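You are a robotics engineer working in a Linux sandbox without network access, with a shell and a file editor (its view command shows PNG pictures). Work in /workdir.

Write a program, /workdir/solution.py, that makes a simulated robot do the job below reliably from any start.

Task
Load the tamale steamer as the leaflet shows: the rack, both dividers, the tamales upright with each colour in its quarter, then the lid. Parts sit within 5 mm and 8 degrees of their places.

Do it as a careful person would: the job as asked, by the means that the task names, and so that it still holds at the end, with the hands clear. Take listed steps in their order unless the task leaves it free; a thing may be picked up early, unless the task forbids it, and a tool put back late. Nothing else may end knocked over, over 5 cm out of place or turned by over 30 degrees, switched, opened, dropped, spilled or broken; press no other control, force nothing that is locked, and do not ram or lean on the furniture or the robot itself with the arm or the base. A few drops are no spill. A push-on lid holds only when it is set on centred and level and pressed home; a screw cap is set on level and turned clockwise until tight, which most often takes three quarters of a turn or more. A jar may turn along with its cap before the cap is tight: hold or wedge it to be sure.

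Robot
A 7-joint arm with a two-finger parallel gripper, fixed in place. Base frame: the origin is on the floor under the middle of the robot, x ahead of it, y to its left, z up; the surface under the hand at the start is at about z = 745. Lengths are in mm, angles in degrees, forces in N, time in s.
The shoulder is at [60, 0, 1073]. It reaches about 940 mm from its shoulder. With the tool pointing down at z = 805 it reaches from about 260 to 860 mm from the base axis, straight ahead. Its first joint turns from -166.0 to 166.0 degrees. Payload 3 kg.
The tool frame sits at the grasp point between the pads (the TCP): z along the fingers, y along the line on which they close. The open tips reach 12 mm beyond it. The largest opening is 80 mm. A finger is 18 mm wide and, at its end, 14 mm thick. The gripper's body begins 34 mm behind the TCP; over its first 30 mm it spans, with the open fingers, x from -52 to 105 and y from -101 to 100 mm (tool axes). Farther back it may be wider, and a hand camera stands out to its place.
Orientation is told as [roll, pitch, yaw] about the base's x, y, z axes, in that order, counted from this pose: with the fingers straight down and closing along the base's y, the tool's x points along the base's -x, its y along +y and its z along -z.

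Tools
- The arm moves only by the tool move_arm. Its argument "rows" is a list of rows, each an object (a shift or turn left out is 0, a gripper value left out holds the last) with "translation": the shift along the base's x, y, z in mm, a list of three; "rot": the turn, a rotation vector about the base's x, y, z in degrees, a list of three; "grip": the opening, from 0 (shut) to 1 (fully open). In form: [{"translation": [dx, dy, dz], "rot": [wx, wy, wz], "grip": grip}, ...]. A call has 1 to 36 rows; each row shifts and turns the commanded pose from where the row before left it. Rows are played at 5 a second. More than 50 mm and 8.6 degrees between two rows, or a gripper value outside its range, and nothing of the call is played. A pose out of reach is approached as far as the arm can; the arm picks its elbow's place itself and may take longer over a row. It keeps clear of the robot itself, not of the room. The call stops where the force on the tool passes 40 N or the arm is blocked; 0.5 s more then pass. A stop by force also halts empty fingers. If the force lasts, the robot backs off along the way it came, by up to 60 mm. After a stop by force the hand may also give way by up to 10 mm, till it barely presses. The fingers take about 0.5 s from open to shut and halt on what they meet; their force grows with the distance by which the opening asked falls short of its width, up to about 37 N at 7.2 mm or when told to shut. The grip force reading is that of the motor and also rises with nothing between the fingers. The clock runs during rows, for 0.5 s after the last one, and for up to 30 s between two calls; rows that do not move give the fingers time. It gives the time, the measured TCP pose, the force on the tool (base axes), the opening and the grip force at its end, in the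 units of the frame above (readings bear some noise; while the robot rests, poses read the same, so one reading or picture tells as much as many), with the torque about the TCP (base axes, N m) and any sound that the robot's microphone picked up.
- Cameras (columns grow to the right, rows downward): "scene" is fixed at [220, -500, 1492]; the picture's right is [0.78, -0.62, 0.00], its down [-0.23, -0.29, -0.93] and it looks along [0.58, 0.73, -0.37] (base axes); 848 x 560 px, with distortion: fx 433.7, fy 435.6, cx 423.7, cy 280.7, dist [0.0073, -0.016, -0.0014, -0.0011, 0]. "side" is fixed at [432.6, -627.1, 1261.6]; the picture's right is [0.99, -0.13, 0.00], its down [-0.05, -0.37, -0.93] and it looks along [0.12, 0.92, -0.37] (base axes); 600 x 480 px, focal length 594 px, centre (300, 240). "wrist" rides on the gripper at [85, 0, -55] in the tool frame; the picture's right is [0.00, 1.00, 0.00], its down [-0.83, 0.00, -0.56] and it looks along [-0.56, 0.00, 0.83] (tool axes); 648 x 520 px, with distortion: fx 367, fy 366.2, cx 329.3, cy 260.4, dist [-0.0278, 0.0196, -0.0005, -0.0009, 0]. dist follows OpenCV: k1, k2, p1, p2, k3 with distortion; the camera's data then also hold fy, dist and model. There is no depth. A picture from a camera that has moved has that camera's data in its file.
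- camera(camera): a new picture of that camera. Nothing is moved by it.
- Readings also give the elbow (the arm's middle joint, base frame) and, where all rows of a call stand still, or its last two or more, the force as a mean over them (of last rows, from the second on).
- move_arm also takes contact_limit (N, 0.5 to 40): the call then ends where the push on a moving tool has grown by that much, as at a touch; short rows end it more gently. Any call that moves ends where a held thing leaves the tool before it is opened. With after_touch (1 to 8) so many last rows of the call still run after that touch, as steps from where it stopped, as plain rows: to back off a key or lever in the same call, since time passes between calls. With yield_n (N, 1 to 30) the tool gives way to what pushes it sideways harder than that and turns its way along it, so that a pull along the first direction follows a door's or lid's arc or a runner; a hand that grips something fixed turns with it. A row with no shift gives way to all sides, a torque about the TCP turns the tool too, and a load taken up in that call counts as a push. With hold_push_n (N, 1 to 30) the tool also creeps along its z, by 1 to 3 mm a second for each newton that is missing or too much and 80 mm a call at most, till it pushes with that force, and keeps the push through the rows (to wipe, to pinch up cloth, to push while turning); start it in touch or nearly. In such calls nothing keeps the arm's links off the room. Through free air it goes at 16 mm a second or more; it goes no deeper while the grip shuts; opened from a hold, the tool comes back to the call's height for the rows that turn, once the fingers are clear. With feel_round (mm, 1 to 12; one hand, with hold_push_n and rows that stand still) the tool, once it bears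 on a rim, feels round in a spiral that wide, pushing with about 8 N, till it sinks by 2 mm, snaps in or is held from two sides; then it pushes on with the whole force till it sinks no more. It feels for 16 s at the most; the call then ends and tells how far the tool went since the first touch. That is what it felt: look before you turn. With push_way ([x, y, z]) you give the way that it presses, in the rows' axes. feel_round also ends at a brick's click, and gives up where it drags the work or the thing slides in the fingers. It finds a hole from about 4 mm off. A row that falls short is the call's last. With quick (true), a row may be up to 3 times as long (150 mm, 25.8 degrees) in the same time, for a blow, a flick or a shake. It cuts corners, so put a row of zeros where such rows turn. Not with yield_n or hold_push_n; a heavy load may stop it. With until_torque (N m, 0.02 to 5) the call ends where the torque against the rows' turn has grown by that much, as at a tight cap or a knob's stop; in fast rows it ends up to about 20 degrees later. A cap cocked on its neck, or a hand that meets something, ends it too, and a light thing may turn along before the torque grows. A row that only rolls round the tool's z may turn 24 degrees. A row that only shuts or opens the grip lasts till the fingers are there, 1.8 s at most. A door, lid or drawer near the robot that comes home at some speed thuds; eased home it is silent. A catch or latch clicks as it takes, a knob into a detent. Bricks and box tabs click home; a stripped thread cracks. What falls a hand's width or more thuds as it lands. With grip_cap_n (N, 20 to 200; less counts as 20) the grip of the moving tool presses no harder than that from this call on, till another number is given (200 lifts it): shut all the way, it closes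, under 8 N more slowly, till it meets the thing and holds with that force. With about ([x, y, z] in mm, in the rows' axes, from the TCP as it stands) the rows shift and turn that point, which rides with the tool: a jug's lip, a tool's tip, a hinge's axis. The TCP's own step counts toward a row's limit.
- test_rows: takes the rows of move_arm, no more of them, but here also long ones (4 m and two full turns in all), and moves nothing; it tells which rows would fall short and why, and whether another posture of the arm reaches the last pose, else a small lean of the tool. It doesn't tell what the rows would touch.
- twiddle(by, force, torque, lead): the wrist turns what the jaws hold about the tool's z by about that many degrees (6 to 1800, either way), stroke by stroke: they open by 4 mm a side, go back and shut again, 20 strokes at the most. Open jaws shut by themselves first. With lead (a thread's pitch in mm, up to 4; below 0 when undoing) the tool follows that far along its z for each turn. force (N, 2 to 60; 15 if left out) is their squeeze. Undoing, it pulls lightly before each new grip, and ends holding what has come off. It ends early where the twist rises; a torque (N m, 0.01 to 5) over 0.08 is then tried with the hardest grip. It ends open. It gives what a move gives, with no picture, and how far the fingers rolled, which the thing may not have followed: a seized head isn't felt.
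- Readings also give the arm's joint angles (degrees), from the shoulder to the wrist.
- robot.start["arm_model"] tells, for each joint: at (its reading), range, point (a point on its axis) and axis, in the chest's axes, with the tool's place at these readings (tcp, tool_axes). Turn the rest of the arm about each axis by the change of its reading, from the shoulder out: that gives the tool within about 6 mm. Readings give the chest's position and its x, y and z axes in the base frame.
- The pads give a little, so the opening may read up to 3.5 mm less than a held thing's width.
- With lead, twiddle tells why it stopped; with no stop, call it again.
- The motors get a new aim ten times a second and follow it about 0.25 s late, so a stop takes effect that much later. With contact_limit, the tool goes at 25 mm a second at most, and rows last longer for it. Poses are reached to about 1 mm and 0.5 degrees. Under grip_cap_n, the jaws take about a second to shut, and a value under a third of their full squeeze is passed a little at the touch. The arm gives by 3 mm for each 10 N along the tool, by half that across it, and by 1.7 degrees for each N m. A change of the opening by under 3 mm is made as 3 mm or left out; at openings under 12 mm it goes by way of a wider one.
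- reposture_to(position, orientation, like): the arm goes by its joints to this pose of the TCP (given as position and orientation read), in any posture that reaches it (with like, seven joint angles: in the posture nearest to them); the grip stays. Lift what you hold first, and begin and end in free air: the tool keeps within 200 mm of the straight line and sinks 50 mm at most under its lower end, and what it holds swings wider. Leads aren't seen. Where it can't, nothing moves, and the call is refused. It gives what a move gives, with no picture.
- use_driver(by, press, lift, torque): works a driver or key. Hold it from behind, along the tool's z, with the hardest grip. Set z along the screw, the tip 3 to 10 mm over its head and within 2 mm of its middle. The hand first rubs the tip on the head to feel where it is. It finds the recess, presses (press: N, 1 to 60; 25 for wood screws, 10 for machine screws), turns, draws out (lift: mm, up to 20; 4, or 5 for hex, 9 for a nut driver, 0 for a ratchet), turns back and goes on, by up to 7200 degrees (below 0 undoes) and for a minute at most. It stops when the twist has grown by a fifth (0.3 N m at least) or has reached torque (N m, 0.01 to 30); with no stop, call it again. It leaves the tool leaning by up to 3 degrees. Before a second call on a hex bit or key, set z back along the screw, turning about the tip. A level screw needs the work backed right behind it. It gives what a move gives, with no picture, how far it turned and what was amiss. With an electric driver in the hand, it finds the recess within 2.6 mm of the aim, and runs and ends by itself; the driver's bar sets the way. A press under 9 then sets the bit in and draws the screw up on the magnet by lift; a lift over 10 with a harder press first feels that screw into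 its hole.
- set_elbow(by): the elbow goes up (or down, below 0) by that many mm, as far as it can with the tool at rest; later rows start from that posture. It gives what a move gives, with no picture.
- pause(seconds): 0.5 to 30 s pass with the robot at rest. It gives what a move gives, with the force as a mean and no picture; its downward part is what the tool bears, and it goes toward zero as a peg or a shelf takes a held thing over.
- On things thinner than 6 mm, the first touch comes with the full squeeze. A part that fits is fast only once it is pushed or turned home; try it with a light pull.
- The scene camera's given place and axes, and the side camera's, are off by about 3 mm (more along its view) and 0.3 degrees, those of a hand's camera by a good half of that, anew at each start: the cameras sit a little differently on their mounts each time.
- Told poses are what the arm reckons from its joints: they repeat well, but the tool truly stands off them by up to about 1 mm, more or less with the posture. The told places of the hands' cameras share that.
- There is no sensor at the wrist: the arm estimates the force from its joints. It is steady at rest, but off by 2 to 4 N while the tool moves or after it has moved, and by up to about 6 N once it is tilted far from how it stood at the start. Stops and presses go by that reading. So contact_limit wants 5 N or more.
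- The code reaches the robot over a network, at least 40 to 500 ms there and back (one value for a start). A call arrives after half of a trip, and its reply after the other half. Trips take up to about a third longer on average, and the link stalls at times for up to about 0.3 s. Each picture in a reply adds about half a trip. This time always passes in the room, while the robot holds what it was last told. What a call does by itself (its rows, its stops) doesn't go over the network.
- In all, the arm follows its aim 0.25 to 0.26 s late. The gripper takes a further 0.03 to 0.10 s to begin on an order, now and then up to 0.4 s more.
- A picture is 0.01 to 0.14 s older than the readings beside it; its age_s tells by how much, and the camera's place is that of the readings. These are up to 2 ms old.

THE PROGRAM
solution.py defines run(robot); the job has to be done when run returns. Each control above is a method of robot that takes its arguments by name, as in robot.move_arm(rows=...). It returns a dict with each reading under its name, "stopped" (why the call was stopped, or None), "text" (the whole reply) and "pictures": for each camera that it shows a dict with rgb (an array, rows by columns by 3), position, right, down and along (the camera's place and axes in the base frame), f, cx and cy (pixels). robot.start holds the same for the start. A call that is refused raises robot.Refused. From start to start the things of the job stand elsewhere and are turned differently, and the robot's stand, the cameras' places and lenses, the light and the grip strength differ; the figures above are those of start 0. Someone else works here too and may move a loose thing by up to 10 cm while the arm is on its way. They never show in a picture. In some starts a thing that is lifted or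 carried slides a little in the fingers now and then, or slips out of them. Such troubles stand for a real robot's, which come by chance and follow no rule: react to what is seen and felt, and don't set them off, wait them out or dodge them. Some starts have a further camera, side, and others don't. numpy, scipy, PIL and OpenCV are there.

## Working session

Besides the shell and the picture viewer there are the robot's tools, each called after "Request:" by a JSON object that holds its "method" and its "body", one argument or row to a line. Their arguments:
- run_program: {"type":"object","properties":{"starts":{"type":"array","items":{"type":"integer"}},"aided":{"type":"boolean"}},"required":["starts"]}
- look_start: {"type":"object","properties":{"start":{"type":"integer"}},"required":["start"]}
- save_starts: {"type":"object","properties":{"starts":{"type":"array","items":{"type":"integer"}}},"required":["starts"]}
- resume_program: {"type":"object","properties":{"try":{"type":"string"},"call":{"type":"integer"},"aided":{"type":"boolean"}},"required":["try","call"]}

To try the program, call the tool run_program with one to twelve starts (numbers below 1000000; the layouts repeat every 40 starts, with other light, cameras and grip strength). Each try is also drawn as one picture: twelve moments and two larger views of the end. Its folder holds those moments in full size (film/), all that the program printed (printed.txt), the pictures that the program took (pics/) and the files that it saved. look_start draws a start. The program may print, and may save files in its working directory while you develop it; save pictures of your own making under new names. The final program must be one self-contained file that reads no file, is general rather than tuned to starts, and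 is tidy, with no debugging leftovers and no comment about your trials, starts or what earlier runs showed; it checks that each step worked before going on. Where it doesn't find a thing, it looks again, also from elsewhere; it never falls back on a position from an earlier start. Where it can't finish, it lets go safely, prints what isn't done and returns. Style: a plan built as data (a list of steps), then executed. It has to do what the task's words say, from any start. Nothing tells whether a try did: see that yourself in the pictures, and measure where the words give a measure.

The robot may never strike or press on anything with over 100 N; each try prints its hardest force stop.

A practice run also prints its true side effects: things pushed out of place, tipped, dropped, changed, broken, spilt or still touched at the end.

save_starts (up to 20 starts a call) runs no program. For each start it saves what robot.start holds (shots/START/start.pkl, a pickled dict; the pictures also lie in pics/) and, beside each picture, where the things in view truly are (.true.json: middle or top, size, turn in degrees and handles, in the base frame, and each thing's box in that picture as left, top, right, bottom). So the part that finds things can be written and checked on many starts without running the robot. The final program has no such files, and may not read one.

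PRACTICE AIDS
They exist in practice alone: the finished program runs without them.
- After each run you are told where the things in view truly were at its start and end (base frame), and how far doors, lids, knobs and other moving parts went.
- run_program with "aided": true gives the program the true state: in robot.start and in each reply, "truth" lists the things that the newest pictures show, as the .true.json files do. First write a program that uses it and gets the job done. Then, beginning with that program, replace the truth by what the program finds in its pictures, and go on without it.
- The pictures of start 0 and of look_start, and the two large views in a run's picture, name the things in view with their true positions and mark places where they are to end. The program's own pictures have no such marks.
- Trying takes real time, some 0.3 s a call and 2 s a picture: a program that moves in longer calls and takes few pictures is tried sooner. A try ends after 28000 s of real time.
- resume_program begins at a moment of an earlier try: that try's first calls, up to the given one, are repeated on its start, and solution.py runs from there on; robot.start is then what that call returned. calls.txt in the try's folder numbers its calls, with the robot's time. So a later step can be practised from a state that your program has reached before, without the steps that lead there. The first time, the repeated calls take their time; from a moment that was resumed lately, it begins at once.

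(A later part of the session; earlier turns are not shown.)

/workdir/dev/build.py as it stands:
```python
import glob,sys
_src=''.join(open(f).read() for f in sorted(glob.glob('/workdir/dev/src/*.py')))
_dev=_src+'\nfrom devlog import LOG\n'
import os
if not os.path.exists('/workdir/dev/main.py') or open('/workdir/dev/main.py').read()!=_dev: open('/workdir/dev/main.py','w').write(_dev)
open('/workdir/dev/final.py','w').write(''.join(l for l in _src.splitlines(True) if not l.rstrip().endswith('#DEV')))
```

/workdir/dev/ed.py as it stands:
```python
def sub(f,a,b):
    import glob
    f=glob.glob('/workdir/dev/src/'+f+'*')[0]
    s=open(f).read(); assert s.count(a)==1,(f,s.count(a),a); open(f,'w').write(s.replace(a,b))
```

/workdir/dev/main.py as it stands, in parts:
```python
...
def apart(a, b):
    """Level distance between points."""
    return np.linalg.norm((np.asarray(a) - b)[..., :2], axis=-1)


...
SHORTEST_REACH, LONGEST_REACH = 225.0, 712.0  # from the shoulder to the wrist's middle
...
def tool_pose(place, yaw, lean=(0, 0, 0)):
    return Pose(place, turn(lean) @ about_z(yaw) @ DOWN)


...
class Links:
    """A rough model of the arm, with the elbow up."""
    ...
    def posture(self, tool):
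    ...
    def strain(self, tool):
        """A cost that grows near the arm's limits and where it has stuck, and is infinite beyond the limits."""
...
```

```bash
cd /workdir; sed -n 260,610p dev/src/60_job.py
```

```text
            tool = part.pose @ grip.tool
            cost = grip.cost + self.effort(tool)
            if np.isfinite(cost):
                cost += self.crowding(tool, part.opening, solids, least=least)
            if np.isfinite(cost):
                hover = self.backed_off(part.outlook(tool))
                cost += (min(self.links.strain(hover), 200) + self.crowding(hover, FULL_OPENING, solids)) / 4
            options.append((cost, tool, grip))
        return options

    def choose_grip(self, part, blind):
        """The best grip, shunning the tool poses from which the part did not show."""
        for grips in part.grips():
            option = self.best([(cost + 5 * sum(tool.resembles(other, 250, 50) for other in blind), tool, grip)
                                for cost, tool, grip in self.grip_options(part, grips)])
            if option:
                LOG.say("grip", part.name, option[2].use, option[0], option[2].tool.p, LOG.post(self.links.posture(option[1])))  #DEV
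                return option[2]
        raise Setback(f"the {part.name} cannot be reached")

    def backed_off(self, tool):
        """The pose drawn back along the fingers, till the hand is higher than any loose part."""
        lowest = tool(np.r_[PALM, finger_skin(FULL_OPENING)])[:, 2].min()
        rise = max(HOVER, BOARD_TOP + TAMALE_HEIGHT + 10 - lowest)
        return self.links.pulled_in(tool.shifted(rise * tool.axis / tool.axis[2]))

    def approach(self, part):
        """Hovers over a part till it is seen where it is expected; returns the grip to take."""
        blind = []
        for _ in range(4):
            if not part.pose:
                self.relocate(part)
            grip, expected = self.choose_grip(part, blind), part.pose
            self.travel(self.backed_off(part.outlook(expected @ grip.tool)))
            view = self.look()
            pose = part.refit(view, expected)
            LOG.part("hover", part, view, pose)  #DEV
            if not pose:
                blind.append(self.arm.pose)
                self.relocate(part)
                continue
            self.note_tamales(view)
            part.pose = pose
            if apart(pose.p, expected.p) < 15 and np.isfinite(self.grip_options(part, [grip])[0][0]):
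                return grip
        raise Setback(f"the {part.name} was not found in its place")

    def take(self, part):
        """Picks a part up; returns what the grip is good for."""
        arm, grip = self.arm, self.approach(part)
        tool = part.pose @ grip.tool
        outward = unit(UP - tool.R[2, 1] * tool.R[:, 1])
        arm.grip(part.opening)
        self.line_up(tool.shifted(35 * outward))
        arm.move(tool.shifted(35 * outward), 20)
        arm.lower(tool)
        arm.grip(0)
        if not part.widths[0] < arm.gap < part.widths[1]:
            arm.grip(part.opening)
            raise Setback(f"the fingers missed the {part.name}")
        arm.held, arm.held_gap, arm.in_hand = part, arm.gap, grip.tool.inverse
        part.loaded = False
        arm.move(arm.pose.shifted(30 * outward), 8)
        return grip.use

    def check_hold(self, view):
        """Measures how the held part sits in the fingers."""
        arm = self.arm
        pose = arm.held.refit_held(view, arm.pose @ arm.in_hand, arm.pose, arm.narrowing)
        LOG.part("held", arm.held, view, pose, arm)  #DEV
        if not pose:
            raise Setback(f"the {arm.held.name} is not seen in the fingers")
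        arm.in_hand, arm.held_gap = arm.pose.inverse @ pose, arm.gap

    def let_go(self, pose):
        """Leaves the held part at a pose and lifts the hand off it."""
        arm, part = self.arm, self.arm.held
        part.pose, part.loaded, arm.held = pose, self.in_pot(pose), None
        arm.grip(max(part.opening, arm.gap + 4))
        arm.move(self.links.pulled_in(arm.pose.shifted(45 * UP)), 8)

    def put_back(self):
        """Returns the held part to where it was taken from."""
        arm, pose = self.arm, self.arm.held.pose
        self.travel(self.links.pulled_in((pose @ arm.in_hand.inverse).shifted(45 * UP)))
        arm.creep((pose @ arm.in_hand.inverse).shifted(-4 * UP))
        self.let_go(pose)

    def free_spots(self):
        """Places on the board with the most room round them."""
        spots = self.board(lattice(range(-375, 376, 25), range(-100, 101, 25), [0]))
        room = np.min([solid.distance(spots + 15 * UP) for solid in self.standing_solids()], axis=0)
        cost = -np.minimum(room, 110) + 0.15 * abs(apart(spots, self.links.shoulder) - 570) + 0.03 * apart(spots, self.arm.pose.p)
        chosen = []
        for index in np.argsort(cost):
            if room[index] > 35 and len(chosen) < 8 and all(apart(spots[index], other) > 60 for other in chosen):
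                chosen.append(spots[index])
        return chosen

    def set_aside(self, tamale, use):
        """Stands the held tamale on a free spot, or lays it there so that it can be stood up next."""
        arm, solids, options = self.arm, self.obstacles(), []
        now = arm.pose @ arm.in_hand
        for (rank, spot), yaw in itertools.product(enumerate(self.free_spots()), range(0, 360, 20)):
            if use == "lay":
                pose, cost = lying(spot + TAMALE_RADIUS * UP, yaw), rank / 2
                cost += min(self.effort(pose @ g.tool) + self.crowding(pose @ g.tool, tamale.opening, solids)
                            for g in next(tamale.grips(pose)))
                pose.R = about_z(yaw - heading(now.axis)) @ swing(now.axis, unit(now.axis * (1, 1, 0))) @ now.R
            else:
                pose, cost = Pose(spot, about_z(yaw)), rank / 2
            tool = pose @ arm.in_hand.inverse
            cost += self.effort(tool)
            if np.isfinite(cost):
                cost += self.crowding(tool.shifted(4 * UP), tamale.opening, solids, arm.load)
            options.append((cost, tool, pose))
        option = self.best(options)
        if not option:
            raise Setback("there is no free spot to set the tamale on")
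        _, tool, pose = option
        self.travel(tool.shifted(60 * UP))
        self.check_hold(arm.view())
        tool = pose @ arm.in_hand.inverse
        arm.move(tool.shifted(20 * UP), 10)
        arm.lower(tool, beyond=8, slack=8)
        self.let_go(Pose(pose.p, swing(UP, pose.axis)))

    def fetch(self, part):
        """Gets a part into the hand in a grip that can load it."""
        for _ in range(4):
            use = "load" if self.arm.held is part else self.take(part)
            if use == "load":
                return
            self.set_aside(part, use)
        raise Setback(f"the {part.name} could not be taken upright")

    # ------------------------------------------------------------ loading

    def choose_turn(self, seat, turns):
        """The held part's seat, given the one of these turns that suits the arm best."""
        solids, options = self.pot_obstacles(), []
        for turned in (seat @ Pose(R=about_z(angle)) for angle in turns):
            tool = self.pot @ turned @ self.arm.in_hand.inverse
            cost = self.effort(tool)
            if np.isfinite(cost):
                cost += self.crowding(tool, self.arm.held.opening, solids, least=-3)
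            options.append((cost, tool, turned))
        option = self.best(options)
        if not option:
            raise Setback(f"the {self.arm.held.name} cannot be brought to its place")
        return option[2]

    def hover_over(self, seat):
        """Carries the held part to just above the rim, checks it and the pot, and returns the picture."""
        arm = self.arm
        tool = self.pot @ seat @ arm.in_hand.inverse
        self.travel(tool.shifted((self.pot.p[2] + POT_HEIGHT + HEADROOM - tool(arm.load)[:, 2].min()) * UP))
        view = arm.view()
        self.check_hold(view)
        self.check_pot(arm.view(hide_load=True) if arm.held is self.rack else view)
        arm.held.insertions += 1
        return view

    def line_up(self, tool):
        """Moves level to straight above a tool pose."""
        self.arm.move(Pose(np.r_[tool.p[:2], self.arm.pose.p[2]], tool.R), 10)

    def insert_rack(self, rack):
        """The hand is wider than the pot, so it lets the rack down as far as it can without touching the rim."""
        seat = self.choose_turn(rack.seat.shifted(24 * UP), range(0, 360, 90))
        self.hover_over(seat)
        tool = self.pot @ seat @ self.arm.in_hand.inverse
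        tool.p[2] += self.pot.p[2] + POT_HEIGHT + 2.5 - tool(PALM)[:, 2].min()
        self.line_up(tool)
        self.arm.lower(tool, slack=4)
        self.let_go(self.pot @ Pose(rack.seat.p, seat.R))

    def insert_divider(self, divider):
        """Enters the slot where the rack stands, then centres and turns the rack while going down."""
        arm, seat = self.arm, self.choose_turn(divider.seat, (0, 180))
        self.rack.pose = self.rack.refit(self.hover_over(seat), self.rack.pose) or self.rack.pose
        ideal = self.pot @ seat
        askew = wrap(self.rack.pose.yaw - ideal.yaw, 90)
        slot = Pose(np.r_[self.rack.pose.p[:2], ideal.p[2]], about_z(askew - np.clip(askew, -1.5, 1.5)) @ ideal.R)
        crossing = any(other.loaded for other in self.dividers.values())
        centred = ideal if crossing else ideal @ Pose((ideal.inverse(slot.p)[0], 0, 0))
        feel = Pose((4 * (divider.insertions // 2) * (-1) ** divider.insertions, 0, 0))
        self.line_up(slot @ feel @ arm.in_hand.inverse)
        arm.lower((slot @ feel @ arm.in_hand.inverse).shifted(30 * UP))
        arm.lower(centred @ feel @ arm.in_hand.inverse, beyond=7, slack=18)
        self.let_go(centred)

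    def tamale_seat(self, tamale, spins):
        """The turn and the slight lean that give the fingers most room, and the tool's pose for it.

        The finger tips stay above the dividers, so the tamale slides down the last few mm."""
        arm, solids, options = self.arm, self.pot_obstacles(), []
        leans = [np.zeros(3)] + [size * direction(way) for size in (1.3, 2.6) for way in range(0, 360, 45)]
        walls = [solid for divider in self.dividers.values() for solid in divider.solids()]
        fingers = finger_skin(tamale.tight_opening)
        for spin, lean in itertools.product(spins, leans):
            seat = Pose(tamale.seat.p, turn(lean) @ about_z(spin))
            tool = self.pot @ seat @ arm.in_hand.inverse
            tool.p[2] += max(-2, self.pot.p[2] + DECK + DIVIDER_HEIGHT + 1.7 - tool(fingers)[:, 2].min())
            hand, load = tool(fingers), tool(arm.load)
            room = min([s.distance(hand).min() for s in solids] + [s.distance(load).min() + 1 for s in solids + walls])
            options.append((3 * (0.6 * np.linalg.norm(lean) - min(room, 4.0)), tool, seat, room))
        options.sort(key=lambda option: option[0])
        option = self.best([(cost + self.effort(tool), tool, seat, room) for cost, tool, seat, room in options[:300]])
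        if not option:
            raise Setback("the tamale cannot be brought to its place")
        LOG.say("seat", option[2].yaw, option[2].tilt, "room", option[3], LOG.post(self.links.posture(option[1])))  #DEV
        return option[2], option[1]

    def insert_tamale(self, tamale):
        seat, _ = self.tamale_seat(tamale, range(0, 360, 6))
        self.hover_over(seat)
        for _ in range(3):
            seat, tool = self.tamale_seat(tamale, seat.yaw + np.arange(-9, 10, 3))
            self.line_up(tool)
            if not self.arm.narrowing:
                break
            self.check_hold(self.arm.view())
        self.arm.lower(tool, slack=9)
        self.let_go(self.pot @ tamale.seat)

    def insert_lid(self, lid):
        seat = self.choose_turn(lid.seat, range(0, 360, 30))
        self.hover_over(seat)
        tool = self.pot @ seat @ self.arm.in_hand.inverse
        self.line_up(tool)
        self.arm.lower(tool, beyond=7, slack=12)
        self.let_go(self.pot @ seat)

    def load(self, part, insert):
        """Brings a part to its seat unless it is there already, and checks that it sits.

        After a try that was broken off, both the part and the pot are looked for afresh."""
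        if part.underway:
            if part is not self.arm.held:
                self.relocate(part)
            self.measure_pot()
        part.underway = True
        if not (part.loaded and self.inspect(part)):
            self.fetch(part)
            insert(part)
            if not self.inspect(part):
                raise Setback(f"the {part.name} does not sit in its place")
        part.underway = False

    def load_rack(self):
        self.load(self.rack, self.insert_rack)

    def load_divider(self, which, yaw):
        self.dividers[which].seat = Pose(DECK * UP, about_z(yaw))
        self.load(self.dividers[which], self.insert_divider)

    def load_tamale(self, colour, place):
        kind = [tamale for tamale in self.tamales if tamale.colour == colour]
        chosen = [tamale for tamale in kind if tamale.seat and apart(tamale.seat.p, (*place, 0)) < 1]
        tamale = min(chosen or [tamale for tamale in kind if not tamale.seat],
                     key=lambda t: t.pose.tilt + apart(t.pose.p, self.links.shoulder) / 100 if t.pose else np.inf)
        tamale.seat = Pose((*place, DECK))
        self.load(tamale, self.insert_tamale)

    def check_tamales(self):
        for tamale in self.tamales:
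            self.load(tamale, self.insert_tamale)

    def load_lid(self):
        self.load(self.lid, self.insert_lid)

    # ------------------------------------------------------------ setbacks

    def note_fall(self, part, pose):
        """Expects a part that has left the fingers straight under where it was."""
        part.loaded = self.in_pot(pose) and bool(part.seat)
        height = self.pot.p[2] + part.seat.p[2] if part.loaded else ground(self.board, pose.p)
        part.pose = Pose(np.r_[pose.p[:2], height], about_z(pose.yaw) if pose.tilt < 45 else pose.R)
        if pose.tilt >= 45:
            part.pose = lying(np.r_[middle_of(pose)[:2], height + TAMALE_RADIUS], heading(pose.axis))

    def regain(self, trouble, for_good):
        """Lifts the hand clear and empties it. A divider is kept, as its holder is hard to enter."""
        for _ in range(3):
            if isinstance(trouble, Lost):
                self.note_fall(trouble.part, trouble.pose)
            try:
                self.arm.move(self.links.pulled_in(self.arm.pose.shifted(40 * UP)), 10)
                if self.arm.held and (for_good or not isinstance(self.arm.held, Divider)):
                    self.put_back()
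                return
            except Setback as further:
                LOG.say("FURTHER", further)  #DEV
                trouble = further

    def attempt(self, title, action, *arguments):
        """Does a step of the plan, trying again after setbacks; tells whether it got done."""
        LOG.say("==", title)  #DEV
        for left in reversed(range(TRIES)):
            try:
                action(self, *arguments)
                return True
            except Setback as trouble:
                print(f"{title}: {trouble}")
                LOG.say("SETBACK", trouble)  #DEV
                self.regain(trouble, for_good=not left)
        return False


# ---------------------------------------------------------------- the plan
# The leaflet's steps. Places and turns are in the pot's frame: y runs to the far handle, x to the right.

PLAN = [
    ("find the board", Job.locate_board),
    ("find the parts", Job.survey),
    ("measure the hand camera", Job.calibrate),
    ("measure the pot", Job.measure_pot),
    ("put the rack in", Job.load_rack),
    ("put the lower divider in", Job.load_divider, "lower", 0),
    ("put the upper divider in", Job.load_divider, "upper", 90),
    ("stand the first green tamale in", Job.load_tamale, "green", (55, 24)),
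    ("stand the second green tamale in", Job.load_tamale, "green", (24, 55)),
    ("stand the first red tamale in", Job.load_tamale, "red", (-24, 55)),
    ("stand the second red tamale in", Job.load_tamale, "red", (-55, 24)),
    ("stand the first pink tamale in", Job.load_tamale, "pink", (-55, -24)),
    ("stand the second pink tamale in", Job.load_tamale, "pink", (-24, -55)),
    ("stand the first yellow tamale in", Job.load_tamale, "yellow", (24, -55)),
    ("stand the second yellow tamale in", Job.load_tamale, "yellow", (55, -24)),
    ("check all the tamales", Job.check_tamales),
    ("put the lid on", Job.load_lid),
]


def run(robot):
    job = Job(robot)
    LOG.job = job  #DEV
    for index, step in enumerate(PLAN):
        if not job.attempt(*step):
            print("Not done: " + "; ".join(title for title, *_ in PLAN[index:]))
            return
    print("The steamer is loaded.")
```

```bash
cd /workdir/dev; cat ed.py; cat > /tmp/e.py <<'E'
import sys; sys.path.insert(0,'/workdir/dev')
from ed import sub
sub('40',"SHORTEST_REACH, LONGEST_REACH = 225.0, 712.0","SHORTEST_REACH, LONGEST_REACH = 195.0, 712.0")
sub('40',"""        return (max(0, arm.stretch - 680) / 4 + max(0, 35 + arm.roll / 2 - margin) / 8 + max(0, 230 - inner) / 8
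                + max(0, 10 - arm.bend) * (1 + arm.roll / 15) / 4 + 25 * stuck)""",
"""        return (max(0, arm.stretch - 680, 235 - arm.stretch) / 4 + max(0, 35 + arm.roll / 2 - margin) / 8
                + max(0, 230 - inner) / 8 + max(0, 10 - arm.bend) * (1 + arm.roll / 15) / 4 + 25 * stuck)""")
E
python3 /tmp/e.py; python3 build.py; cat > /tmp/t.py <<'E'
import sys; sys.path.insert(0,'/workdir/dev')
from main import *
L=Links((60,0,1073))
for p in [(203,224,763),(203,224,838),(260,0,805),(280,0,805)]:
    for yaw in (0,48,90):
        t=tool_pose(p,yaw); a=L.posture(t); print(p,yaw,round(a.stretch),round(a.bend),round(apart(a.wrist,L.shoulder)),L.strain(t))
E
python3 /tmp/t.py; cat /workdir/solution.py
```

```text
def sub(f,a,b):
    import glob
    f=glob.glob('/workdir/dev/src/'+f+'*')[0]
    s=open(f).read(); assert s.count(a)==1,(f,s.count(a),a); open(f,'w').write(s.replace(a,b))
(203, 224, 763) 0 205 -8 178 18.504518266277724
(203, 224, 763) 48 205 -8 178 18.50451826703012
(203, 224, 763) 90 205 -8 178 18.504518266277724
(203, 224, 838) 0 180 13 178 inf
(203, 224, 838) 48 180 13 178 inf
(203, 224, 838) 90 180 13 178 inf
(260, 0, 805) 0 128 -1 112 inf
(260, 0, 805) 48 128 -1 112 inf
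(260, 0, 805) 90 128 -1 112 inf
(280, 0, 805) 0 145 0 132 inf
(280, 0, 805) 48 145 0 132 inf
(280, 0, 805) 90 145 0 132 inf
import sys; sys.path.insert(0,'/workdir/dev')
import main, devlog, time
def run(robot):
    t=time.time(); c=time.process_time()
    try: main.run(devlog.Rec(robot))
    finally: devlog.LOG.say('end real',time.time()-t,'cpu',time.process_time()-c)
```

Request:
{"method": "run_program", "body": {
  "starts": [8,18,27,3,35,36,15,17],
  "aided": true
}}

```text
start 8: the program ran to its end; ended at 790 s after 403 calls; force stops 0; side effects: none; picture: runs/021_start8/film.png
truly, at the start (base frame, mm): small tamale pot middle [463.0, 265.0, 821.0], turned -45.0 degrees; steamer rack middle [146.0, 420.0, 790.0], turned 158.0 degrees; lower divider middle [279.0, 555.0, 799.0], turned -45.0 degrees; upper divider middle [315.0, 590.0, 799.0], turned -45.0 degrees; frozen green tamale middle [430.0, 629.0, 795.0], turned -19.0 degrees; frozen green tamale middle [756.0, 166.0, 804.0], turned -40.0 degrees; frozen red tamale middle [205.0, 227.0, 763.0], turned -44.0 degrees; frozen red tamale middle [446.0, 479.0, 804.0], turned -164.0 degrees; frozen pink tamale middle [525.0, 140.0, 804.0], turned 25.0 degrees; frozen pink tamale middle [321.0, 356.0, 804.0], turned -45.0 degrees; frozen yellow tamale middle [600.0, 208.0, 804.0], turned 111.0 degrees; frozen yellow tamale middle [561.0, -41.0, 804.0], turned -91.0 degrees; glass steamer lid middle [693.0, 35.0, 777.0], turned -45.0 degrees; blue board middle [463.0, 265.0, 760.0], turned -45.0 degrees
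truly, at the end (base frame, mm): small tamale pot middle [463.0, 265.0, 821.0], turned -45.0 degrees; steamer rack middle [460.0, 264.0, 794.0], turned 135.0 degrees; lower divider middle [461.0, 264.0, 827.0], turned -45.0 degrees; upper divider middle [460.0, 263.0, 827.0], turned -135.0 degrees; frozen green tamale middle [520.0, 287.0, 832.0], turned -6.0 degrees; frozen green tamale middle [521.0, 243.0, 832.0], turned -76.0 degrees; frozen red tamale middle [441.0, 320.0, 832.0], turned -94.0 degrees; frozen red tamale middle [486.0, 322.0, 832.0], turned -110.0 degrees; frozen pink tamale middle [408.0, 244.0, 832.0], turned 113.0 degrees; frozen pink tamale middle [407.0, 287.0, 832.0], turned -45.0 degrees; frozen yellow tamale middle [485.0, 208.0, 832.0], turned 46.0 degrees; frozen yellow tamale middle [441.0, 209.0, 832.0], turned -40.0 degrees; glass steamer lid middle [463.0, 264.0, 905.0], turned -60.0 degrees; blue board middle [463.0, 265.0, 760.0], turned -45.0 degrees; steamer leaflet middle [716.0, 476.0, 878.0], turned -35.0 degrees
stand the second red tamale in: the red tamale slipped out of the fingers
stand the second red tamale in: the red tamale slipped out of the fingers
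stand the second yellow tamale in: the yellow tamale slipped out of the fingers
The steamer is loaded.

start 18: the program ran to its end; ended at 620 s after 324 calls; force stops 0; side effects: none; picture: runs/021_start18/film.png
truly, at the start (base frame, mm): small tamale pot middle [465.0, 416.0, 821.0], turned -44.0 degrees; steamer rack middle [154.0, 565.0, 790.0], turned 105.0 degrees; lower divider middle [278.0, 704.0, 799.0], turned -44.0 degrees; upper divider middle [313.0, 739.0, 799.0], turned -44.0 degrees; frozen green tamale middle [435.0, 579.0, 804.0], turned -165.0 degrees; frozen green tamale middle [525.0, 234.0, 804.0], turned -155.0 degrees; frozen red tamale middle [292.0, 307.0, 795.0], turned 130.0 degrees; frozen red tamale middle [414.0, 766.0, 795.0], turned 97.0 degrees; frozen pink tamale middle [632.0, 305.0, 804.0], turned 48.0 degrees; frozen pink tamale middle [322.0, 506.0, 804.0], turned -44.0 degrees; frozen yellow tamale middle [436.0, 136.0, 763.0], turned 137.0 degrees; frozen yellow tamale middle [629.0, 390.0, 804.0], turned -96.0 degrees; glass steamer lid middle [696.0, 188.0, 777.0], turned -44.0 degrees
truly, at the end (base frame, mm): small tamale pot middle [465.0, 416.0, 821.0], turned -44.0 degrees; steamer rack middle [466.0, 414.0, 794.0], turned 135.0 degrees; lower divider middle [466.0, 414.0, 827.0], turned -45.0 degrees; upper divider middle [466.0, 414.0, 827.0], turned -135.0 degrees; frozen green tamale middle [519.0, 438.0, 832.0], turned 177.0 degrees; frozen green tamale middle [520.0, 393.0, 832.0], turned 142.0 degrees; frozen red tamale middle [487.0, 471.0, 832.0], turned 169.0 degrees; frozen red tamale middle [443.0, 473.0, 832.0], turned -175.0 degrees; frozen pink tamale middle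 [408.0, 393.0, 832.0], turned 73.0 degrees; frozen pink tamale middle [409.0, 438.0, 832.0], turned -50.0 degrees; frozen yellow tamale middle [436.0, 136.0, 763.0], turned 137.0 degrees; frozen yellow tamale middle [442.0, 359.0, 832.0], turned -144.0 degrees; glass steamer lid middle [696.0, 188.0, 777.0], turned -44.0 degrees; blue board middle [465.0, 416.0, 760.0], turned -44.0 degrees
stand the second yellow tamale in: the arm did not get where it should (out of reach)
stand the second yellow tamale in: the arm did not get where it should (out of reach)
stand the second yellow tamale in: the arm did not get where it should (out of reach)
stand the second yellow tamale in: the arm did not get where it should (out of reach)
stand the second yellow tamale in: the arm did not get where it should (stopped in row 2: the arm was blocked (arm near the robot's body); the commanded pose is now the measured one)
stand the second yellow tamale in: the arm did not get where it should (out of reach)
Not done: stand the second yellow tamale in; check all the tamales; put the lid on

start 27: the program ran to its end; ended at 682 s after 349 calls; force stops 0; side effects: none; picture: runs/021_start27/film.png
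truly, at the start (base frame, mm): small tamale pot middle [534.0, 406.0, 821.0], turned -45.0 degrees; steamer rack middle [231.0, 580.0, 790.0], turned 86.0 degrees; lower divider middle [350.0, 696.0, 799.0], turned -45.0 degrees; upper divider middle [386.0, 732.0, 799.0], turned -45.0 degrees; frozen green tamale middle [493.0, 583.0, 804.0], turned 69.0 degrees; frozen green tamale middle [596.0, 238.0, 804.0], turned -132.0 degrees; frozen red tamale middle [320.0, 356.0, 795.0], turned 120.0 degrees; frozen red tamale middle [531.0, 759.0, 795.0], turned 126.0 degrees; frozen pink tamale middle [670.0, 324.0, 804.0], turned -8.0 degrees; frozen pink tamale middle [392.0, 498.0, 804.0], turned -45.0 degrees; frozen yellow tamale middle [821.0, 320.0, 804.0], turned 167.0 degrees; frozen yellow tamale middle [713.0, 390.0, 804.0], turned 167.0 degrees; glass steamer lid middle [704.0, 121.0, 777.0], turned -21.0 degrees
truly, at the end (base frame, mm): small tamale pot middle [534.0, 406.0, 821.0], turned -45.0 degrees; steamer rack middle [532.0, 405.0, 794.0], turned 44.0 degrees; lower divider middle [533.0, 405.0, 827.0], turned -46.0 degrees; upper divider middle [533.0, 405.0, 827.0], turned -135.0 degrees; frozen green tamale middle [591.0, 427.0, 832.0], turned 51.0 degrees; frozen green tamale middle [590.0, 384.0, 832.0], turned -79.0 degrees; frozen red tamale middle [556.0, 462.0, 832.0], turned 99.0 degrees; frozen red tamale middle [513.0, 463.0, 832.0], turned -142.0 degrees; frozen pink tamale middle [479.0, 384.0, 832.0], turned -113.0 degrees; frozen pink tamale middle [478.0, 428.0, 832.0], turned -63.0 degrees; frozen yellow tamale middle [555.0, 351.0, 832.0], turned -109.0 degrees; frozen yellow tamale middle [512.0, 350.0, 832.0], turned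 115.0 degrees; glass steamer lid middle [535.0, 405.0, 905.0], turned -6.0 degrees; blue board middle [534.0, 406.0, 760.0], turned -45.0 degrees; steamer leaflet middle [799.0, 599.0, 878.0], turned -39.0 degrees
The steamer is loaded.

start 3: the program ran to its end; ended at 826 s after 386 calls; force stops 0; side effects: none; picture: runs/021_start3/film.png
truly, at the start (base frame, mm): small tamale pot middle [499.0, 300.0, 821.0], turned -45.0 degrees; steamer rack middle [158.0, 490.0, 786.0], turned 175.0 degrees; lower divider middle [315.0, 590.0, 799.0], turned -45.0 degrees; upper divider middle [350.0, 626.0, 799.0], turned -45.0 degrees; frozen green tamale middle [431.0, 463.0, 804.0], turned 67.0 degrees; frozen green tamale middle [839.0, 279.0, 764.0], turned 134.0 degrees; frozen red tamale middle [260.0, 295.0, 795.0], turned 159.0 degrees; frozen red tamale middle [461.0, 532.0, 804.0], turned 50.0 degrees; frozen pink tamale middle [561.0, 181.0, 804.0], turned 18.0 degrees; frozen pink tamale middle [356.0, 392.0, 804.0], turned -45.0 degrees; frozen yellow tamale middle [506.0, 112.0, 804.0], turned -77.0 degrees; frozen yellow tamale middle [692.0, 260.0, 804.0], turned -45.0 degrees; glass steamer lid middle [748.0, 71.0, 777.0], turned -134.0 degrees
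truly, at the end (base frame, mm): small tamale pot middle [499.0, 300.0, 821.0], turned -45.0 degrees; steamer rack middle [498.0, 301.0, 794.0], turned 135.0 degrees; lower divider middle [498.0, 300.0, 827.0], turned -45.0 degrees; upper divider middle [498.0, 301.0, 827.0], turned -135.0 degrees; frozen green tamale middle [556.0, 279.0, 832.0], turned 127.0 degrees; frozen green tamale middle [554.0, 323.0, 832.0], turned 121.0 degrees; frozen red tamale middle [521.0, 357.0, 832.0], turned -141.0 degrees; frozen red tamale middle [477.0, 356.0, 832.0], turned 149.0 degrees; frozen pink tamale middle [442.0, 278.0, 832.0], turned -33.0 degrees; frozen pink tamale middle [443.0, 322.0, 832.0], turned -48.0 degrees; frozen yellow tamale middle [475.0, 245.0, 832.0], turned -45.0 degrees; frozen yellow tamale middle [521.0, 245.0, 832.0], turned 57.0 degrees; glass steamer lid middle [498.0, 300.0, 905.0], turned -148.0 degrees; blue board middle [499.0, 300.0, 760.0], turned -45.0 degrees; steamer leaflet middle [681.0, 603.0, 878.0], turned -30.0 degrees
stand the second green tamale in: the green tamale is not seen in the fingers
stand the first yellow tamale in: the yellow tamale slipped out of the fingers
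put the lid on: the fingers missed the lid
The steamer is loaded.

start 35: the program ran to its end; ended at 612 s after 282 calls; force stops 0; side effects: none; picture: runs/021_start35/film.png
truly, at the start (base frame, mm): small tamale pot middle [477.0, 349.0, 821.0], turned 128.0 degrees; steamer rack middle [156.0, 612.0, 786.0], turned -31.0 degrees; lower divider middle [315.0, 661.0, 799.0], turned -45.0 degrees; upper divider middle [350.0, 696.0, 799.0], turned -45.0 degrees; frozen green tamale middle [402.0, 534.0, 804.0], turned -74.0 degrees; frozen green tamale middle [564.0, 116.0, 804.0], turned 140.0 degrees; frozen red tamale middle [286.0, 454.0, 804.0], turned 79.0 degrees; frozen red tamale middle [471.0, 564.0, 804.0], turned -23.0 degrees; frozen pink tamale middle [581.0, 216.0, 804.0], turned 22.0 degrees; frozen pink tamale middle [331.0, 495.0, 804.0], turned 137.0 degrees; frozen yellow tamale middle [836.0, 349.0, 763.0], turned -46.0 degrees; frozen yellow tamale middle [656.0, 418.0, 804.0], turned 134.0 degrees; glass steamer lid middle [728.0, 141.0, 777.0], turned -45.0 degrees
truly, at the end (base frame, mm): small tamale pot middle [477.0, 349.0, 821.0], turned 128.0 degrees; steamer rack middle [475.0, 347.0, 794.0], turned -52.0 degrees; lower divider middle [475.0, 347.0, 827.0], turned -52.0 degrees; upper divider middle [474.0, 347.0, 827.0], turned -142.0 degrees; frozen green tamale middle [536.0, 363.0, 832.0], turned -102.0 degrees; frozen green tamale middle [531.0, 319.0, 832.0], turned 82.0 degrees; frozen red tamale middle [507.0, 401.0, 832.0], turned 114.0 degrees; frozen red tamale middle [463.0, 407.0, 832.0], turned 60.0 degrees; frozen pink tamale middle [425.0, 378.0, 832.0], turned 98.0 degrees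; frozen pink tamale middle [419.0, 335.0, 832.0], turned 157.0 degrees; frozen yellow tamale middle [836.0, 349.0, 763.0], turned -46.0 degrees; frozen yellow tamale middle [449.0, 297.0, 832.0], turned 148.0 degrees; glass steamer lid middle [728.0, 141.0, 777.0], turned -45.0 degrees; blue board middle [499.0, 371.0, 760.0], turned -45.0 degrees; steamer leaflet middle [682.0, 647.0, 878.0], turned -45.0 degrees
stand the second yellow tamale in: the yellow tamale cannot be reached
stand the second yellow tamale in: the yellow tamale cannot be reached
stand the second yellow tamale in: the yellow tamale cannot be reached
stand the second yellow tamale in: the yellow tamale cannot be reached
stand the second yellow tamale in: the yellow tamale cannot be reached
stand the second yellow tamale in: the yellow tamale cannot be reached
Not done: stand the second yellow tamale in; check all the tamales; put the lid on

start 36: the program ran to its end; ended at 664 s after 358 calls; force stops 0; side effects: none; picture: runs/021_start36/film.png
truly, at the start (base frame, mm): small tamale pot middle [476.0, 22.0, 821.0], turned 98.0 degrees; steamer rack middle [386.0, 382.0, 786.0], turned 125.0 degrees; lower divider middle [590.0, 345.0, 799.0], turned -90.0 degrees; upper divider middle [640.0, 345.0, 799.0], turned -90.0 degrees; frozen green tamale middle [551.0, 175.0, 804.0], turned -90.0 degrees; frozen green tamale middle [443.0, -169.0, 804.0], turned 89.0 degrees; frozen red tamale middle [373.0, 172.0, 804.0], turned 92.0 degrees; frozen red tamale middle [649.0, 210.0, 804.0], turned 105.0 degrees; frozen pink tamale middle [513.0, -130.0, 804.0], turned -110.0 degrees; frozen pink tamale middle [479.0, 175.0, 804.0], turned -90.0 degrees; frozen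 yellow tamale middle [294.0, -197.0, 763.0], turned 87.0 degrees; frozen yellow tamale middle [637.0, -160.0, 804.0], turned -116.0 degrees; glass steamer lid middle [486.0, -338.0, 777.0], turned 177.0 degrees; blue board middle [515.0, 10.0, 760.0], turned -90.0 degrees
truly, at the end (base frame, mm): small tamale pot middle [476.0, 22.0, 821.0], turned 99.0 degrees; steamer rack middle [475.0, 24.0, 794.0], turned 99.0 degrees; lower divider middle [475.0, 24.0, 827.0], turned -81.0 degrees; upper divider middle [475.0, 24.0, 827.0], turned -172.0 degrees; frozen green tamale middle [533.0, 7.0, 832.0], turned -111.0 degrees; frozen green tamale middle [510.0, -29.0, 832.0], turned 8.0 degrees; frozen red tamale middle [528.0, 54.0, 832.0], turned 152.0 degrees; frozen red tamale middle [492.0, 81.0, 832.0], turned -157.0 degrees; frozen pink tamale middle [420.0, 39.0, 832.0], turned 153.0 degrees; frozen pink tamale middle [445.0, 74.0, 832.0], turned -15.0 degrees; frozen yellow tamale middle [461.0, -35.0, 832.0], turned 129.0 degrees; frozen yellow tamale middle [426.0, -10.0, 832.0], turned -71.0 degrees; glass steamer lid middle [476.0, 22.0, 905.0], turned -176.0 degrees; blue board middle [515.0, 10.0, 760.0], turned -90.0 degrees; steamer leaflet middle [819.0, -38.0, 878.0], turned -94.0 degrees
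stand the second yellow tamale in: the yellow tamale slipped out of the fingers
The steamer is loaded.

start 15: the program ran to its end; ended at 585 s after 303 calls; force stops 0; side effects: none; picture: runs/021_start15/film.png
truly, at the start (base frame, mm): small tamale pot middle [499.0, 300.0, 821.0], turned -45.0 degrees; steamer rack middle [153.0, 547.0, 786.0], turned -116.0 degrees; lower divider middle [315.0, 590.0, 799.0], turned -45.0 degrees; upper divider middle [350.0, 626.0, 799.0], turned -45.0 degrees; frozen green tamale middle [426.0, 421.0, 804.0], turned -83.0 degrees; frozen green tamale middle [554.0, 127.0, 804.0], turned -113.0 degrees; frozen red tamale middle [224.0, 306.0, 795.0], turned -18.0 degrees; frozen red tamale middle [407.0, 518.0, 804.0], turned 141.0 degrees; frozen pink tamale middle [676.0, 228.0, 804.0], turned 67.0 degrees; frozen pink tamale middle [356.0, 392.0, 804.0], turned -45.0 degrees; frozen yellow tamale middle [612.0, -6.0, 804.0], turned 137.0 degrees; frozen yellow tamale middle [774.0, 225.0, 804.0], turned -123.0 degrees; glass steamer lid middle [728.0, 71.0, 777.0], turned -45.0 degrees; blue board middle [499.0, 300.0, 760.0], turned -45.0 degrees
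truly, at the end (base frame, mm): small tamale pot middle [499.0, 300.0, 821.0], turned -45.0 degrees; steamer rack middle [499.0, 301.0, 794.0], turned -135.0 degrees; lower divider middle [500.0, 301.0, 827.0], turned -44.0 degrees; upper divider middle [500.0, 301.0, 827.0], turned -134.0 degrees; frozen green tamale middle [555.0, 324.0, 832.0], turned -145.0 degrees; frozen green tamale middle [555.0, 279.0, 832.0], turned -176.0 degrees; frozen red tamale middle [521.0, 357.0, 832.0], turned 37.0 degrees; frozen red tamale middle [475.0, 357.0, 832.0], turned -119.0 degrees; frozen pink tamale middle [443.0, 278.0, 832.0], turned 76.0 degrees; frozen pink tamale middle [443.0, 323.0, 832.0], turned -44.0 degrees; frozen yellow tamale middle [477.0, 245.0, 832.0], turned -171.0 degrees; frozen yellow tamale middle [521.0, 246.0, 832.0], turned -21.0 degrees; glass steamer lid middle [497.0, 300.0, 905.0], turned -60.0 degrees; blue board middle [499.0, 300.0, 760.0], turned -45.0 degrees; steamer leaflet middle [740.0, 571.0, 878.0], turned -36.0 degrees
The steamer is loaded.

start 17: the program ran to its end; ended at 603 s after 306 calls; force stops 0; side effects: none; picture: runs/021_start17/film.png
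truly, at the start (base frame, mm): small tamale pot middle [499.0, 230.0, 821.0], turned -45.0 degrees; steamer rack middle [131.0, 390.0, 786.0], turned -62.0 degrees; lower divider middle [315.0, 520.0, 799.0], turned -45.0 degrees; upper divider middle [350.0, 555.0, 799.0], turned -45.0 degrees; frozen green tamale middle [299.0, 433.0, 804.0], turned -94.0 degrees; frozen green tamale middle [634.0, 166.0, 804.0], turned 140.0 degrees; frozen red tamale middle [208.0, 262.0, 795.0], turned 55.0 degrees; frozen red tamale middle [479.0, 591.0, 795.0], turned -35.0 degrees; frozen pink tamale middle [648.0, 35.0, 804.0], turned 167.0 degrees; frozen pink tamale middle [356.0, 321.0, 804.0], turned -45.0 degrees; frozen yellow tamale middle [520.0, 25.0, 804.0], turned -149.0 degrees; frozen yellow tamale middle [564.0, 112.0, 804.0], turned 131.0 degrees; glass steamer lid middle [804.0, 73.0, 777.0], turned -135.0 degrees
truly, at the end (base frame, mm): small tamale pot middle [498.0, 230.0, 821.0], turned -45.0 degrees; steamer rack middle [496.0, 228.0, 794.0], turned -45.0 degrees; lower divider middle [497.0, 228.0, 827.0], turned -45.0 degrees; upper divider middle [496.0, 229.0, 827.0], turned -135.0 degrees; frozen green tamale middle [555.0, 207.0, 832.0], turned -131.0 degrees; frozen green tamale middle [554.0, 252.0, 832.0], turned -180.0 degrees; frozen red tamale middle [520.0, 286.0, 832.0], turned 115.0 degrees; frozen red tamale middle [475.0, 286.0, 832.0], turned 70.0 degrees; frozen pink tamale middle [442.0, 210.0, 832.0], turned -175.0 degrees; frozen pink tamale middle [443.0, 252.0, 832.0], turned -45.0 degrees; frozen yellow tamale middle [476.0, 175.0, 832.0], turned -104.0 degrees; frozen yellow tamale middle [520.0, 174.0, 832.0], turned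 155.0 degrees; glass steamer lid middle [498.0, 229.0, 905.0], turned -120.0 degrees; blue board middle [499.0, 230.0, 760.0], turned -45.0 degrees; steamer leaflet middle [724.0, 469.0, 878.0], turned -38.0 degrees
The steamer is loaded.
```

```bash
cd /workdir; n=$(grep -n "second yellow" runs/021_start18/log.txt | head -1 | cut -d: -f1); tail -n +$n runs/021_start18/log.txt | grep -v world | cut -c1-230 | head -90
```

```text
[258] == stand the second yellow tamale in
[259] grip yellow tamale stand 82.63 [ 0.  0. 78.] D296 bend-1 roll66 tw-28
[260]   mv [374.  127.6 964.4] err [34.7 98.1 85.6] 46.10 F [-1.1  1.3 -1.1] gap 79.90 q [ -5 -40  35 174  70  32  60] D182 bend15 roll11 tw-94    out of reach, approached as far as the arm can
[261]   mv [374.  127.5 964.3] err [34.7 98.  85.5] 46.10 F [-1.   1.3 -1.2] gap 79.90 q [ -5 -40  35 174  70  32  60] D182 bend15 roll11 tw-94    out of reach, approached as far as the arm can
[261] SETBACK the arm did not get where it should (out of reach)
[262]   mv [373.8 127.5 967.4] err [ -0.2   0.  -36.9] 0.10 F [-2.6  0.4 -1.9] gap 79.90 q [ -5 -41  35 174  69  33  61] D183 bend16 roll11 tw-94    out of reach, approached as far as the arm can
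[262] FURTHER the arm did not get where it should (out of reach)
[263]   mv [374.  127.  968.8] err [  0.2  -0.5 -38.6] 0.00 F [-2.3  0.9 -2.3] gap 79.90 q [ -5 -42  35 174  68  33  62] D183 bend16 roll11 tw-95    out of reach, approached as far as the arm can
[263] FURTHER the arm did not get where it should (out of reach)
[264]   mv [374.  126.9 969.8] err [  0.   -0.1 -39. ] 0.10 F [-2.1  0.9 -2.2] gap 79.90 q [ -5 -42  35 174  68  33  62] D183 bend16 roll11 tw-95    out of reach, approached as far as the arm can
[264] FURTHER the arm did not get where it should (out of reach)
[266]   mv [ 492.9  180.4 1042. ] err [-0.4 -0.6 -0.8] 0.30 F [-0.4 -1.  -0.5] gap 79.90 q [-12  10  37 111  -4  93   4] D537 bend87 roll0 tw-0   
[267] relocated yellow tamale [436.3 133.8 764. ] yaw 1.6 tilt 90.0 | true [ 0.3 -2.2  1. ] dyaw 44.6 tilt 90
[269]   mv [ 484.5  437.4 1037.9] err [-0.9  0.3 -0.1] 0.30 F [ 1.2 -2.1  0.1] gap 79.90 q [ 20  41  40  70 -19 108  12] D668 bend75 roll0 tw-0   
[270] pot [464.8 413.4 821.5] yaw -45.1 tilt 0.0 | true [-0.2 -2.6  0.5] dyaw -1.1 tilt 0 moved [-0.1 -0.1  0. ] q 0.47
[271] grip yellow tamale stand 82.87 [ 0.  0. 78.] D295 bend-1 roll66 tw-28
[272]   mv [373.5 128.1 964.5] err [35.4 98.  85.7] 46.62 F [-1.4  0.9 -0.4] gap 79.90 q [ -5 -40  35 174  69  32  61] D183 bend15 roll11 tw-94    out of reach, approached as far as the arm can
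[273]   mv [373.6 128.2 964.4] err [35.5 98.1 85.6] 46.70 F [-1.1  0.9 -0.3] gap 79.90 q [ -5 -40  35 174  69  32  61] D183 bend15 roll11 tw-94    out of reach, approached as far as the arm can
[273] SETBACK the arm did not get where it should (out of reach)
[274]   mv [373.5 128.4 968.3] err [ -0.1   0.2 -36.1] 0.00 F [-1.7  1.1 -1.2] gap 79.90 q [ -5 -41  35 174  68  33  62] D184 bend16 roll11 tw-95    out of reach, approached as far as the arm can
[274] FURTHER the arm did not get where it should (out of reach)
[275]   mv [373.7 128.  972.1] err [  0.2  -0.4 -36.2] 0.10 F [-1.2  1.3 -0.9] gap 79.90 q [ -5 -42  34 174  67  34  62] D185 bend17 roll10 tw-96    out of reach, approached as far as the arm can
[275] FURTHER the arm did not get where it should (out of reach)
[276]   mv [373.6 128.1 971.9] err [ -0.1   0.1 -40.2] 0.10 F [-1.2  1.4 -1. ] gap 79.90 q [ -5 -42  34 174  67  34  62] D185 bend17 roll10 tw-96  STOP stopped in row 1: the arm was blocked (arm near the robot's body); the command
[276] FURTHER the arm did not get where it should (stopped in row 1: the arm was blocked (arm near the robot's body); the commanded pose is now the measured one)
[278]   mv [ 491.3  180.9 1042.9] err [-1.2 -0.4  0.1] 0.28 F [ 0.2 -1.2 -0.9] gap 79.90 q [-14   9  38 111  -4  93   4] D534 bend88 roll0 tw-0    stops so far
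[279] relocated yellow tamale [436.2 134.1 764. ] yaw 1.5 tilt 90.0 | true [ 0.2 -1.9  1. ] dyaw 44.5 tilt 90
[281]   mv [ 484.6  436.9 1038. ] err [-0.7 -0.1 -0. ] 0.43 F [ 0.9 -2.4 -0.1] gap 79.90 q [ 18  42  43  69 -20 109  13] D669 bend74 roll0 tw-0    stops so far
[282] pot [464.9 413.3 821.5] yaw -45.1 tilt 0.0 | true [-0.1 -2.7  0.5] dyaw -1.1 tilt 0 moved [ 0.1 -0.1  0. ] q 0.48
[283] grip yellow tamale stand 83.00 [ 0.  0. 78.] D295 bend-1 roll66 tw-28
[284]   mv [373.3 127.2 964.1] err [35.3 96.8 85.3] 46.19 F [-2.5  1.  -0.5] gap 79.90 q [ -5 -40  35 174  69  32  61] D183 bend15 roll12 tw-94    out of reach, approached as far as the arm can stops so far
[285]   mv [373.2 127.3 964. ] err [35.2 96.9 85.2] 46.28 F [-2.4  1.2 -0.4] gap 79.90 q [ -5 -40  35 174  69  32  61] D183 bend15 roll12 tw-94    out of reach, approached as far as the arm can stops so far
[285] SETBACK the arm did not get where it should (out of reach)
[286]   mv [373.1 127.2 967.2] err [ -0.1  -0.1 -36.8] 0.10 F [-1.7  0.4 -1. ] gap 79.90 q [ -5 -41  35 174  68  33  62] D183 bend16 roll11 tw-94    out of reach, approached as far as the arm can stops so far
[286] FURTHER the arm did not get where it should (out of reach)
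[287]   mv [373.4 127.3 970. ] err [  0.3   0.1 -37.2] 0.12 F [-1.5  0.  -1.1] gap 79.90 q [ -5 -42  34 174  68  34  62] D184 bend17 roll11 tw-95    out of reach, approached as far as the arm can stops so far
[287] FURTHER the arm did not get where it should (out of reach)
[288]   mv [373.4 127.4 970.4] err [  0.    0.1 -39.6] 0.10 F [-1.3  0.1 -0.8] gap 79.90 q [ -5 -42  34 174  67  34  62] D184 bend17 roll11 tw-95  STOP stopped in row 2: the arm was blocked (arm near the robot's body); the command
[288] FURTHER the arm did not get where it should (stopped in row 2: the arm was blocked (arm near the robot's body); the commanded pose is now the measured one)
[290]   mv [ 491.4  181.3 1042.5] err [-1.1 -0.2 -0.3] 0.14 F [ 0.  -2.  -0.1] gap 79.90 q [-14   9  38 111  -4  93   4] D535 bend87 roll0 tw-0    stops so far
[291] relocated yellow tamale [436.3 134.  764. ] yaw 1.4 tilt 90.0 | true [ 0.3 -2.   1. ] dyaw 44.4 tilt 90
[293]   mv [ 484.6  436.8 1037.8] err [-0.8 -0.1 -0.2] 0.24 F [ 1.2 -2.8  0.4] gap 79.90 q [ 18  42  43  70 -21 108  14] D667 bend75 roll0 tw-0    stops so far
[294] pot [464.9 413.6 821.5] yaw -45.2 tilt 0.0 | true [-0.1 -2.4  0.5] dyaw -1.2 tilt 0 moved [0.1 0.3 0. ] q 0.46
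[295] grip yellow tamale stand 83.16 [ 0.  0. 78.] D295 bend-1 roll66 tw-28
[296]   mv [373.2 128.2 964.1] err [35.4 97.6 85.3] 46.50 F [-2.6  1.7  0.3] gap 79.90 q [ -5 -41  35 174  69  33  61] D183 bend15 roll12 tw-94    out of reach, approached as far as the arm can stops so far
[297]   mv [373.3 128.2 964.1] err [35.5 97.6 85.3] 46.56 F [-2.7  1.9  0.3] gap 79.90 q [ -5 -41  35 174  69  32  61] D183 bend15 roll12 tw-94    out of reach, approached as far as the arm can stops so far
[297] SETBACK the arm did not get where it should (out of reach)
[298]   mv [373.2 128.1 966.4] err [ -0.1  -0.1 -37.7] 0.00 F [-2.3  1.6 -1. ] gap 79.90 q [ -5 -41  35 174  69  33  61] D183 bend16 roll11 tw-94    out of reach, approached as far as the arm can stops so far
[298] FURTHER the arm did not get where it should (out of reach)
[299]   mv [373.4 128.1 968.5] err [  0.2   0.  -37.9] 0.00 F [-2.6  1.5 -1.1] gap 79.90 q [ -5 -42  35 174  68  34  62] D184 bend16 roll11 tw-95    out of reach, approached as far as the arm can stops so far
[299] FURTHER the arm did not get where it should (out of reach)
[300]   mv [373.4 128.  970.4] err [  0.   -0.1 -38.1] 0.00 F [-2.6  1.1 -1.8] gap 79.90 q [ -5 -42  35 174  68  34  62] D184 bend17 roll10 tw-95    out of reach, approached as far as the arm can stops so far
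[300] FURTHER the arm did not get where it should (out of reach)
[302]   mv [373.4 128.  970.3] err [-119.2  -53.4  -72.5] 119.01 F [-2.6  1.2 -1.9] gap 79.90 q [ -5 -42  35 174  68  34  62] D184 bend17 roll10 tw-95  STOP stopped in row 2: the arm was blocked (arm near the robot's body); the co
[302] SETBACK the arm did not get where it should (stopped in row 2: the arm was blocked (arm near the robot's body); the commanded pose is now the measured one)
[303]   mv [ 373.5  128.  1010.4] err [0.1 0.  0.1] 0.10 F [-1.8 -0.2 -1.4] gap 79.90 q [ -1 -48  26 173  54  39  72] D198 bend26 roll8 tw-99    stops so far
[305]   mv [ 608.2  223.5 1053.6] err [-49.9 -20.3  -9.2] 37.75 F [-0.8 -0.3 -0.5] gap 79.90 q [ -9  10  39 113 -35  62 -32] D523 bend55 roll18 tw37    stops so far
[306]   mv [ 658.8  243.6 1062.5] err [ 0.7 -0.2 -0.3] 0.32 F [-1.  -1.1 -0.3] gap 79.90 q [ -4  25  42  94 -48  79 -64] D593 bend64 roll19 tw72    stops so far
[309]   mv [ 479.6  445.5 1062.2] err [ 0.2 -0.2 -0.6] 0.22 F [ 1.  -2.3  0.6] gap 79.90 q [ 25  39  39  69 -28 111  -8] D669 bend73 roll7 tw19    stops so far
[312]   mv [ 299.1  579.8 1061.9] err [ 28.3 -21.5  -0.9] 26.19 F [ 0.3 -1.5  0.2] gap 79.90 q [ -10   34   85  118  -51   44 -124] D489 bend31 roll1 tw158    stops so far
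[313]   mv [ 270.6  601.3 1061.9] err [-0.2  0.  -0.9] 0.23 F [-1.6 -0.3 -0.9] gap 79.90 q [  -8   34   84  120  -63   36 -138] D470 bend18 roll1 tw177    stops so far
[314] relocated yellow tamale [436.8 135.2 764. ] yaw 1.8 tilt 90.0 | true [ 0.8 -0.8  1. ] dyaw 44.8 tilt 90
[316]   mv [ 439.9  470.9 1042.3] err [-45.6  33.6   4.3] 45.00 F [-0.4 -0.9 -0.7] gap 79.90 q [ 10  32  51  88 -18  89 -25] D618 bend86 roll3 tw39    stops so far
[317]   mv [ 484.3  437.  1037.2] err [-1.2 -0.3 -0.8] 0.26 F [ 0.1 -0.5  0. ] gap 79.90 q [ 21  40  37  70 -17 107  11] D667 bend75 roll0 tw0    stops so far
[318] pot [464.7 413.4 821.5] yaw -45.1 tilt 0.0 | true [-0.3 -2.6  0.5] dyaw -1.1 tilt 0 moved [-0.2 -0.2  0. ] q 0.42
[319] grip yellow tamale stand 82.90 [ 0.  0. 78.] D296 bend-1 roll66 tw-28
[320]   mv [372.9 127.  963.8] err [33.9 95.9 85. ] 45.85 F [-1.8  1.4 -0.5] gap 79.90 q [ -5 -41  36 174  70  33  61] D182 bend15 roll12 tw-94    out of reach, approached as far as the arm can stops so far
[321]   mv [373.1 127.  964. ] err [34.1 95.9 85.2] 45.92 F [-1.9  1.3 -0.5] gap 79.90 q [ -5 -41  36 174  70  33  61] D183 bend15 roll12 tw-94    out of reach, approached as far as the arm can stops so far
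[321] SETBACK the arm did not get where it should (out of reach)
[322]   mv [373.  127.1 964.8] err [ -0.1   0.1 -39.2] 0.00 F [-2.   1.1 -1.5] gap 79.90 q [ -5 -41  36 174  69  33  61] D183 bend16 roll11 tw-94    out of reach, approached as far as the arm can stops so far
[322] FURTHER the arm did not get where it should (out of reach)
[323]   mv [373.1 127.2 964.8] err [  0.1   0.1 -40. ] 0.00 F [-1.9  1.  -1.5] gap 79.90 q [ -5 -41  36 174  69  33  61] D183 bend16 roll11 tw-94    out of reach, approached as far as the arm can stops so far
[323] FURTHER the arm did not get where it should (out of reach)
[324]   mv [373.1 127.2 964.8] err [  0.   0. -40.] 0.00 F [-1.9  1.  -1.6] gap 79.90 q [ -5 -41  36 174  69  33  61] D183 bend16 roll11 tw-94    out of reach, approached as far as the arm can stops so far
[324] FURTHER the arm did not get where it should (out of reach)
[324] end real 1113.89 cpu 59.00
```

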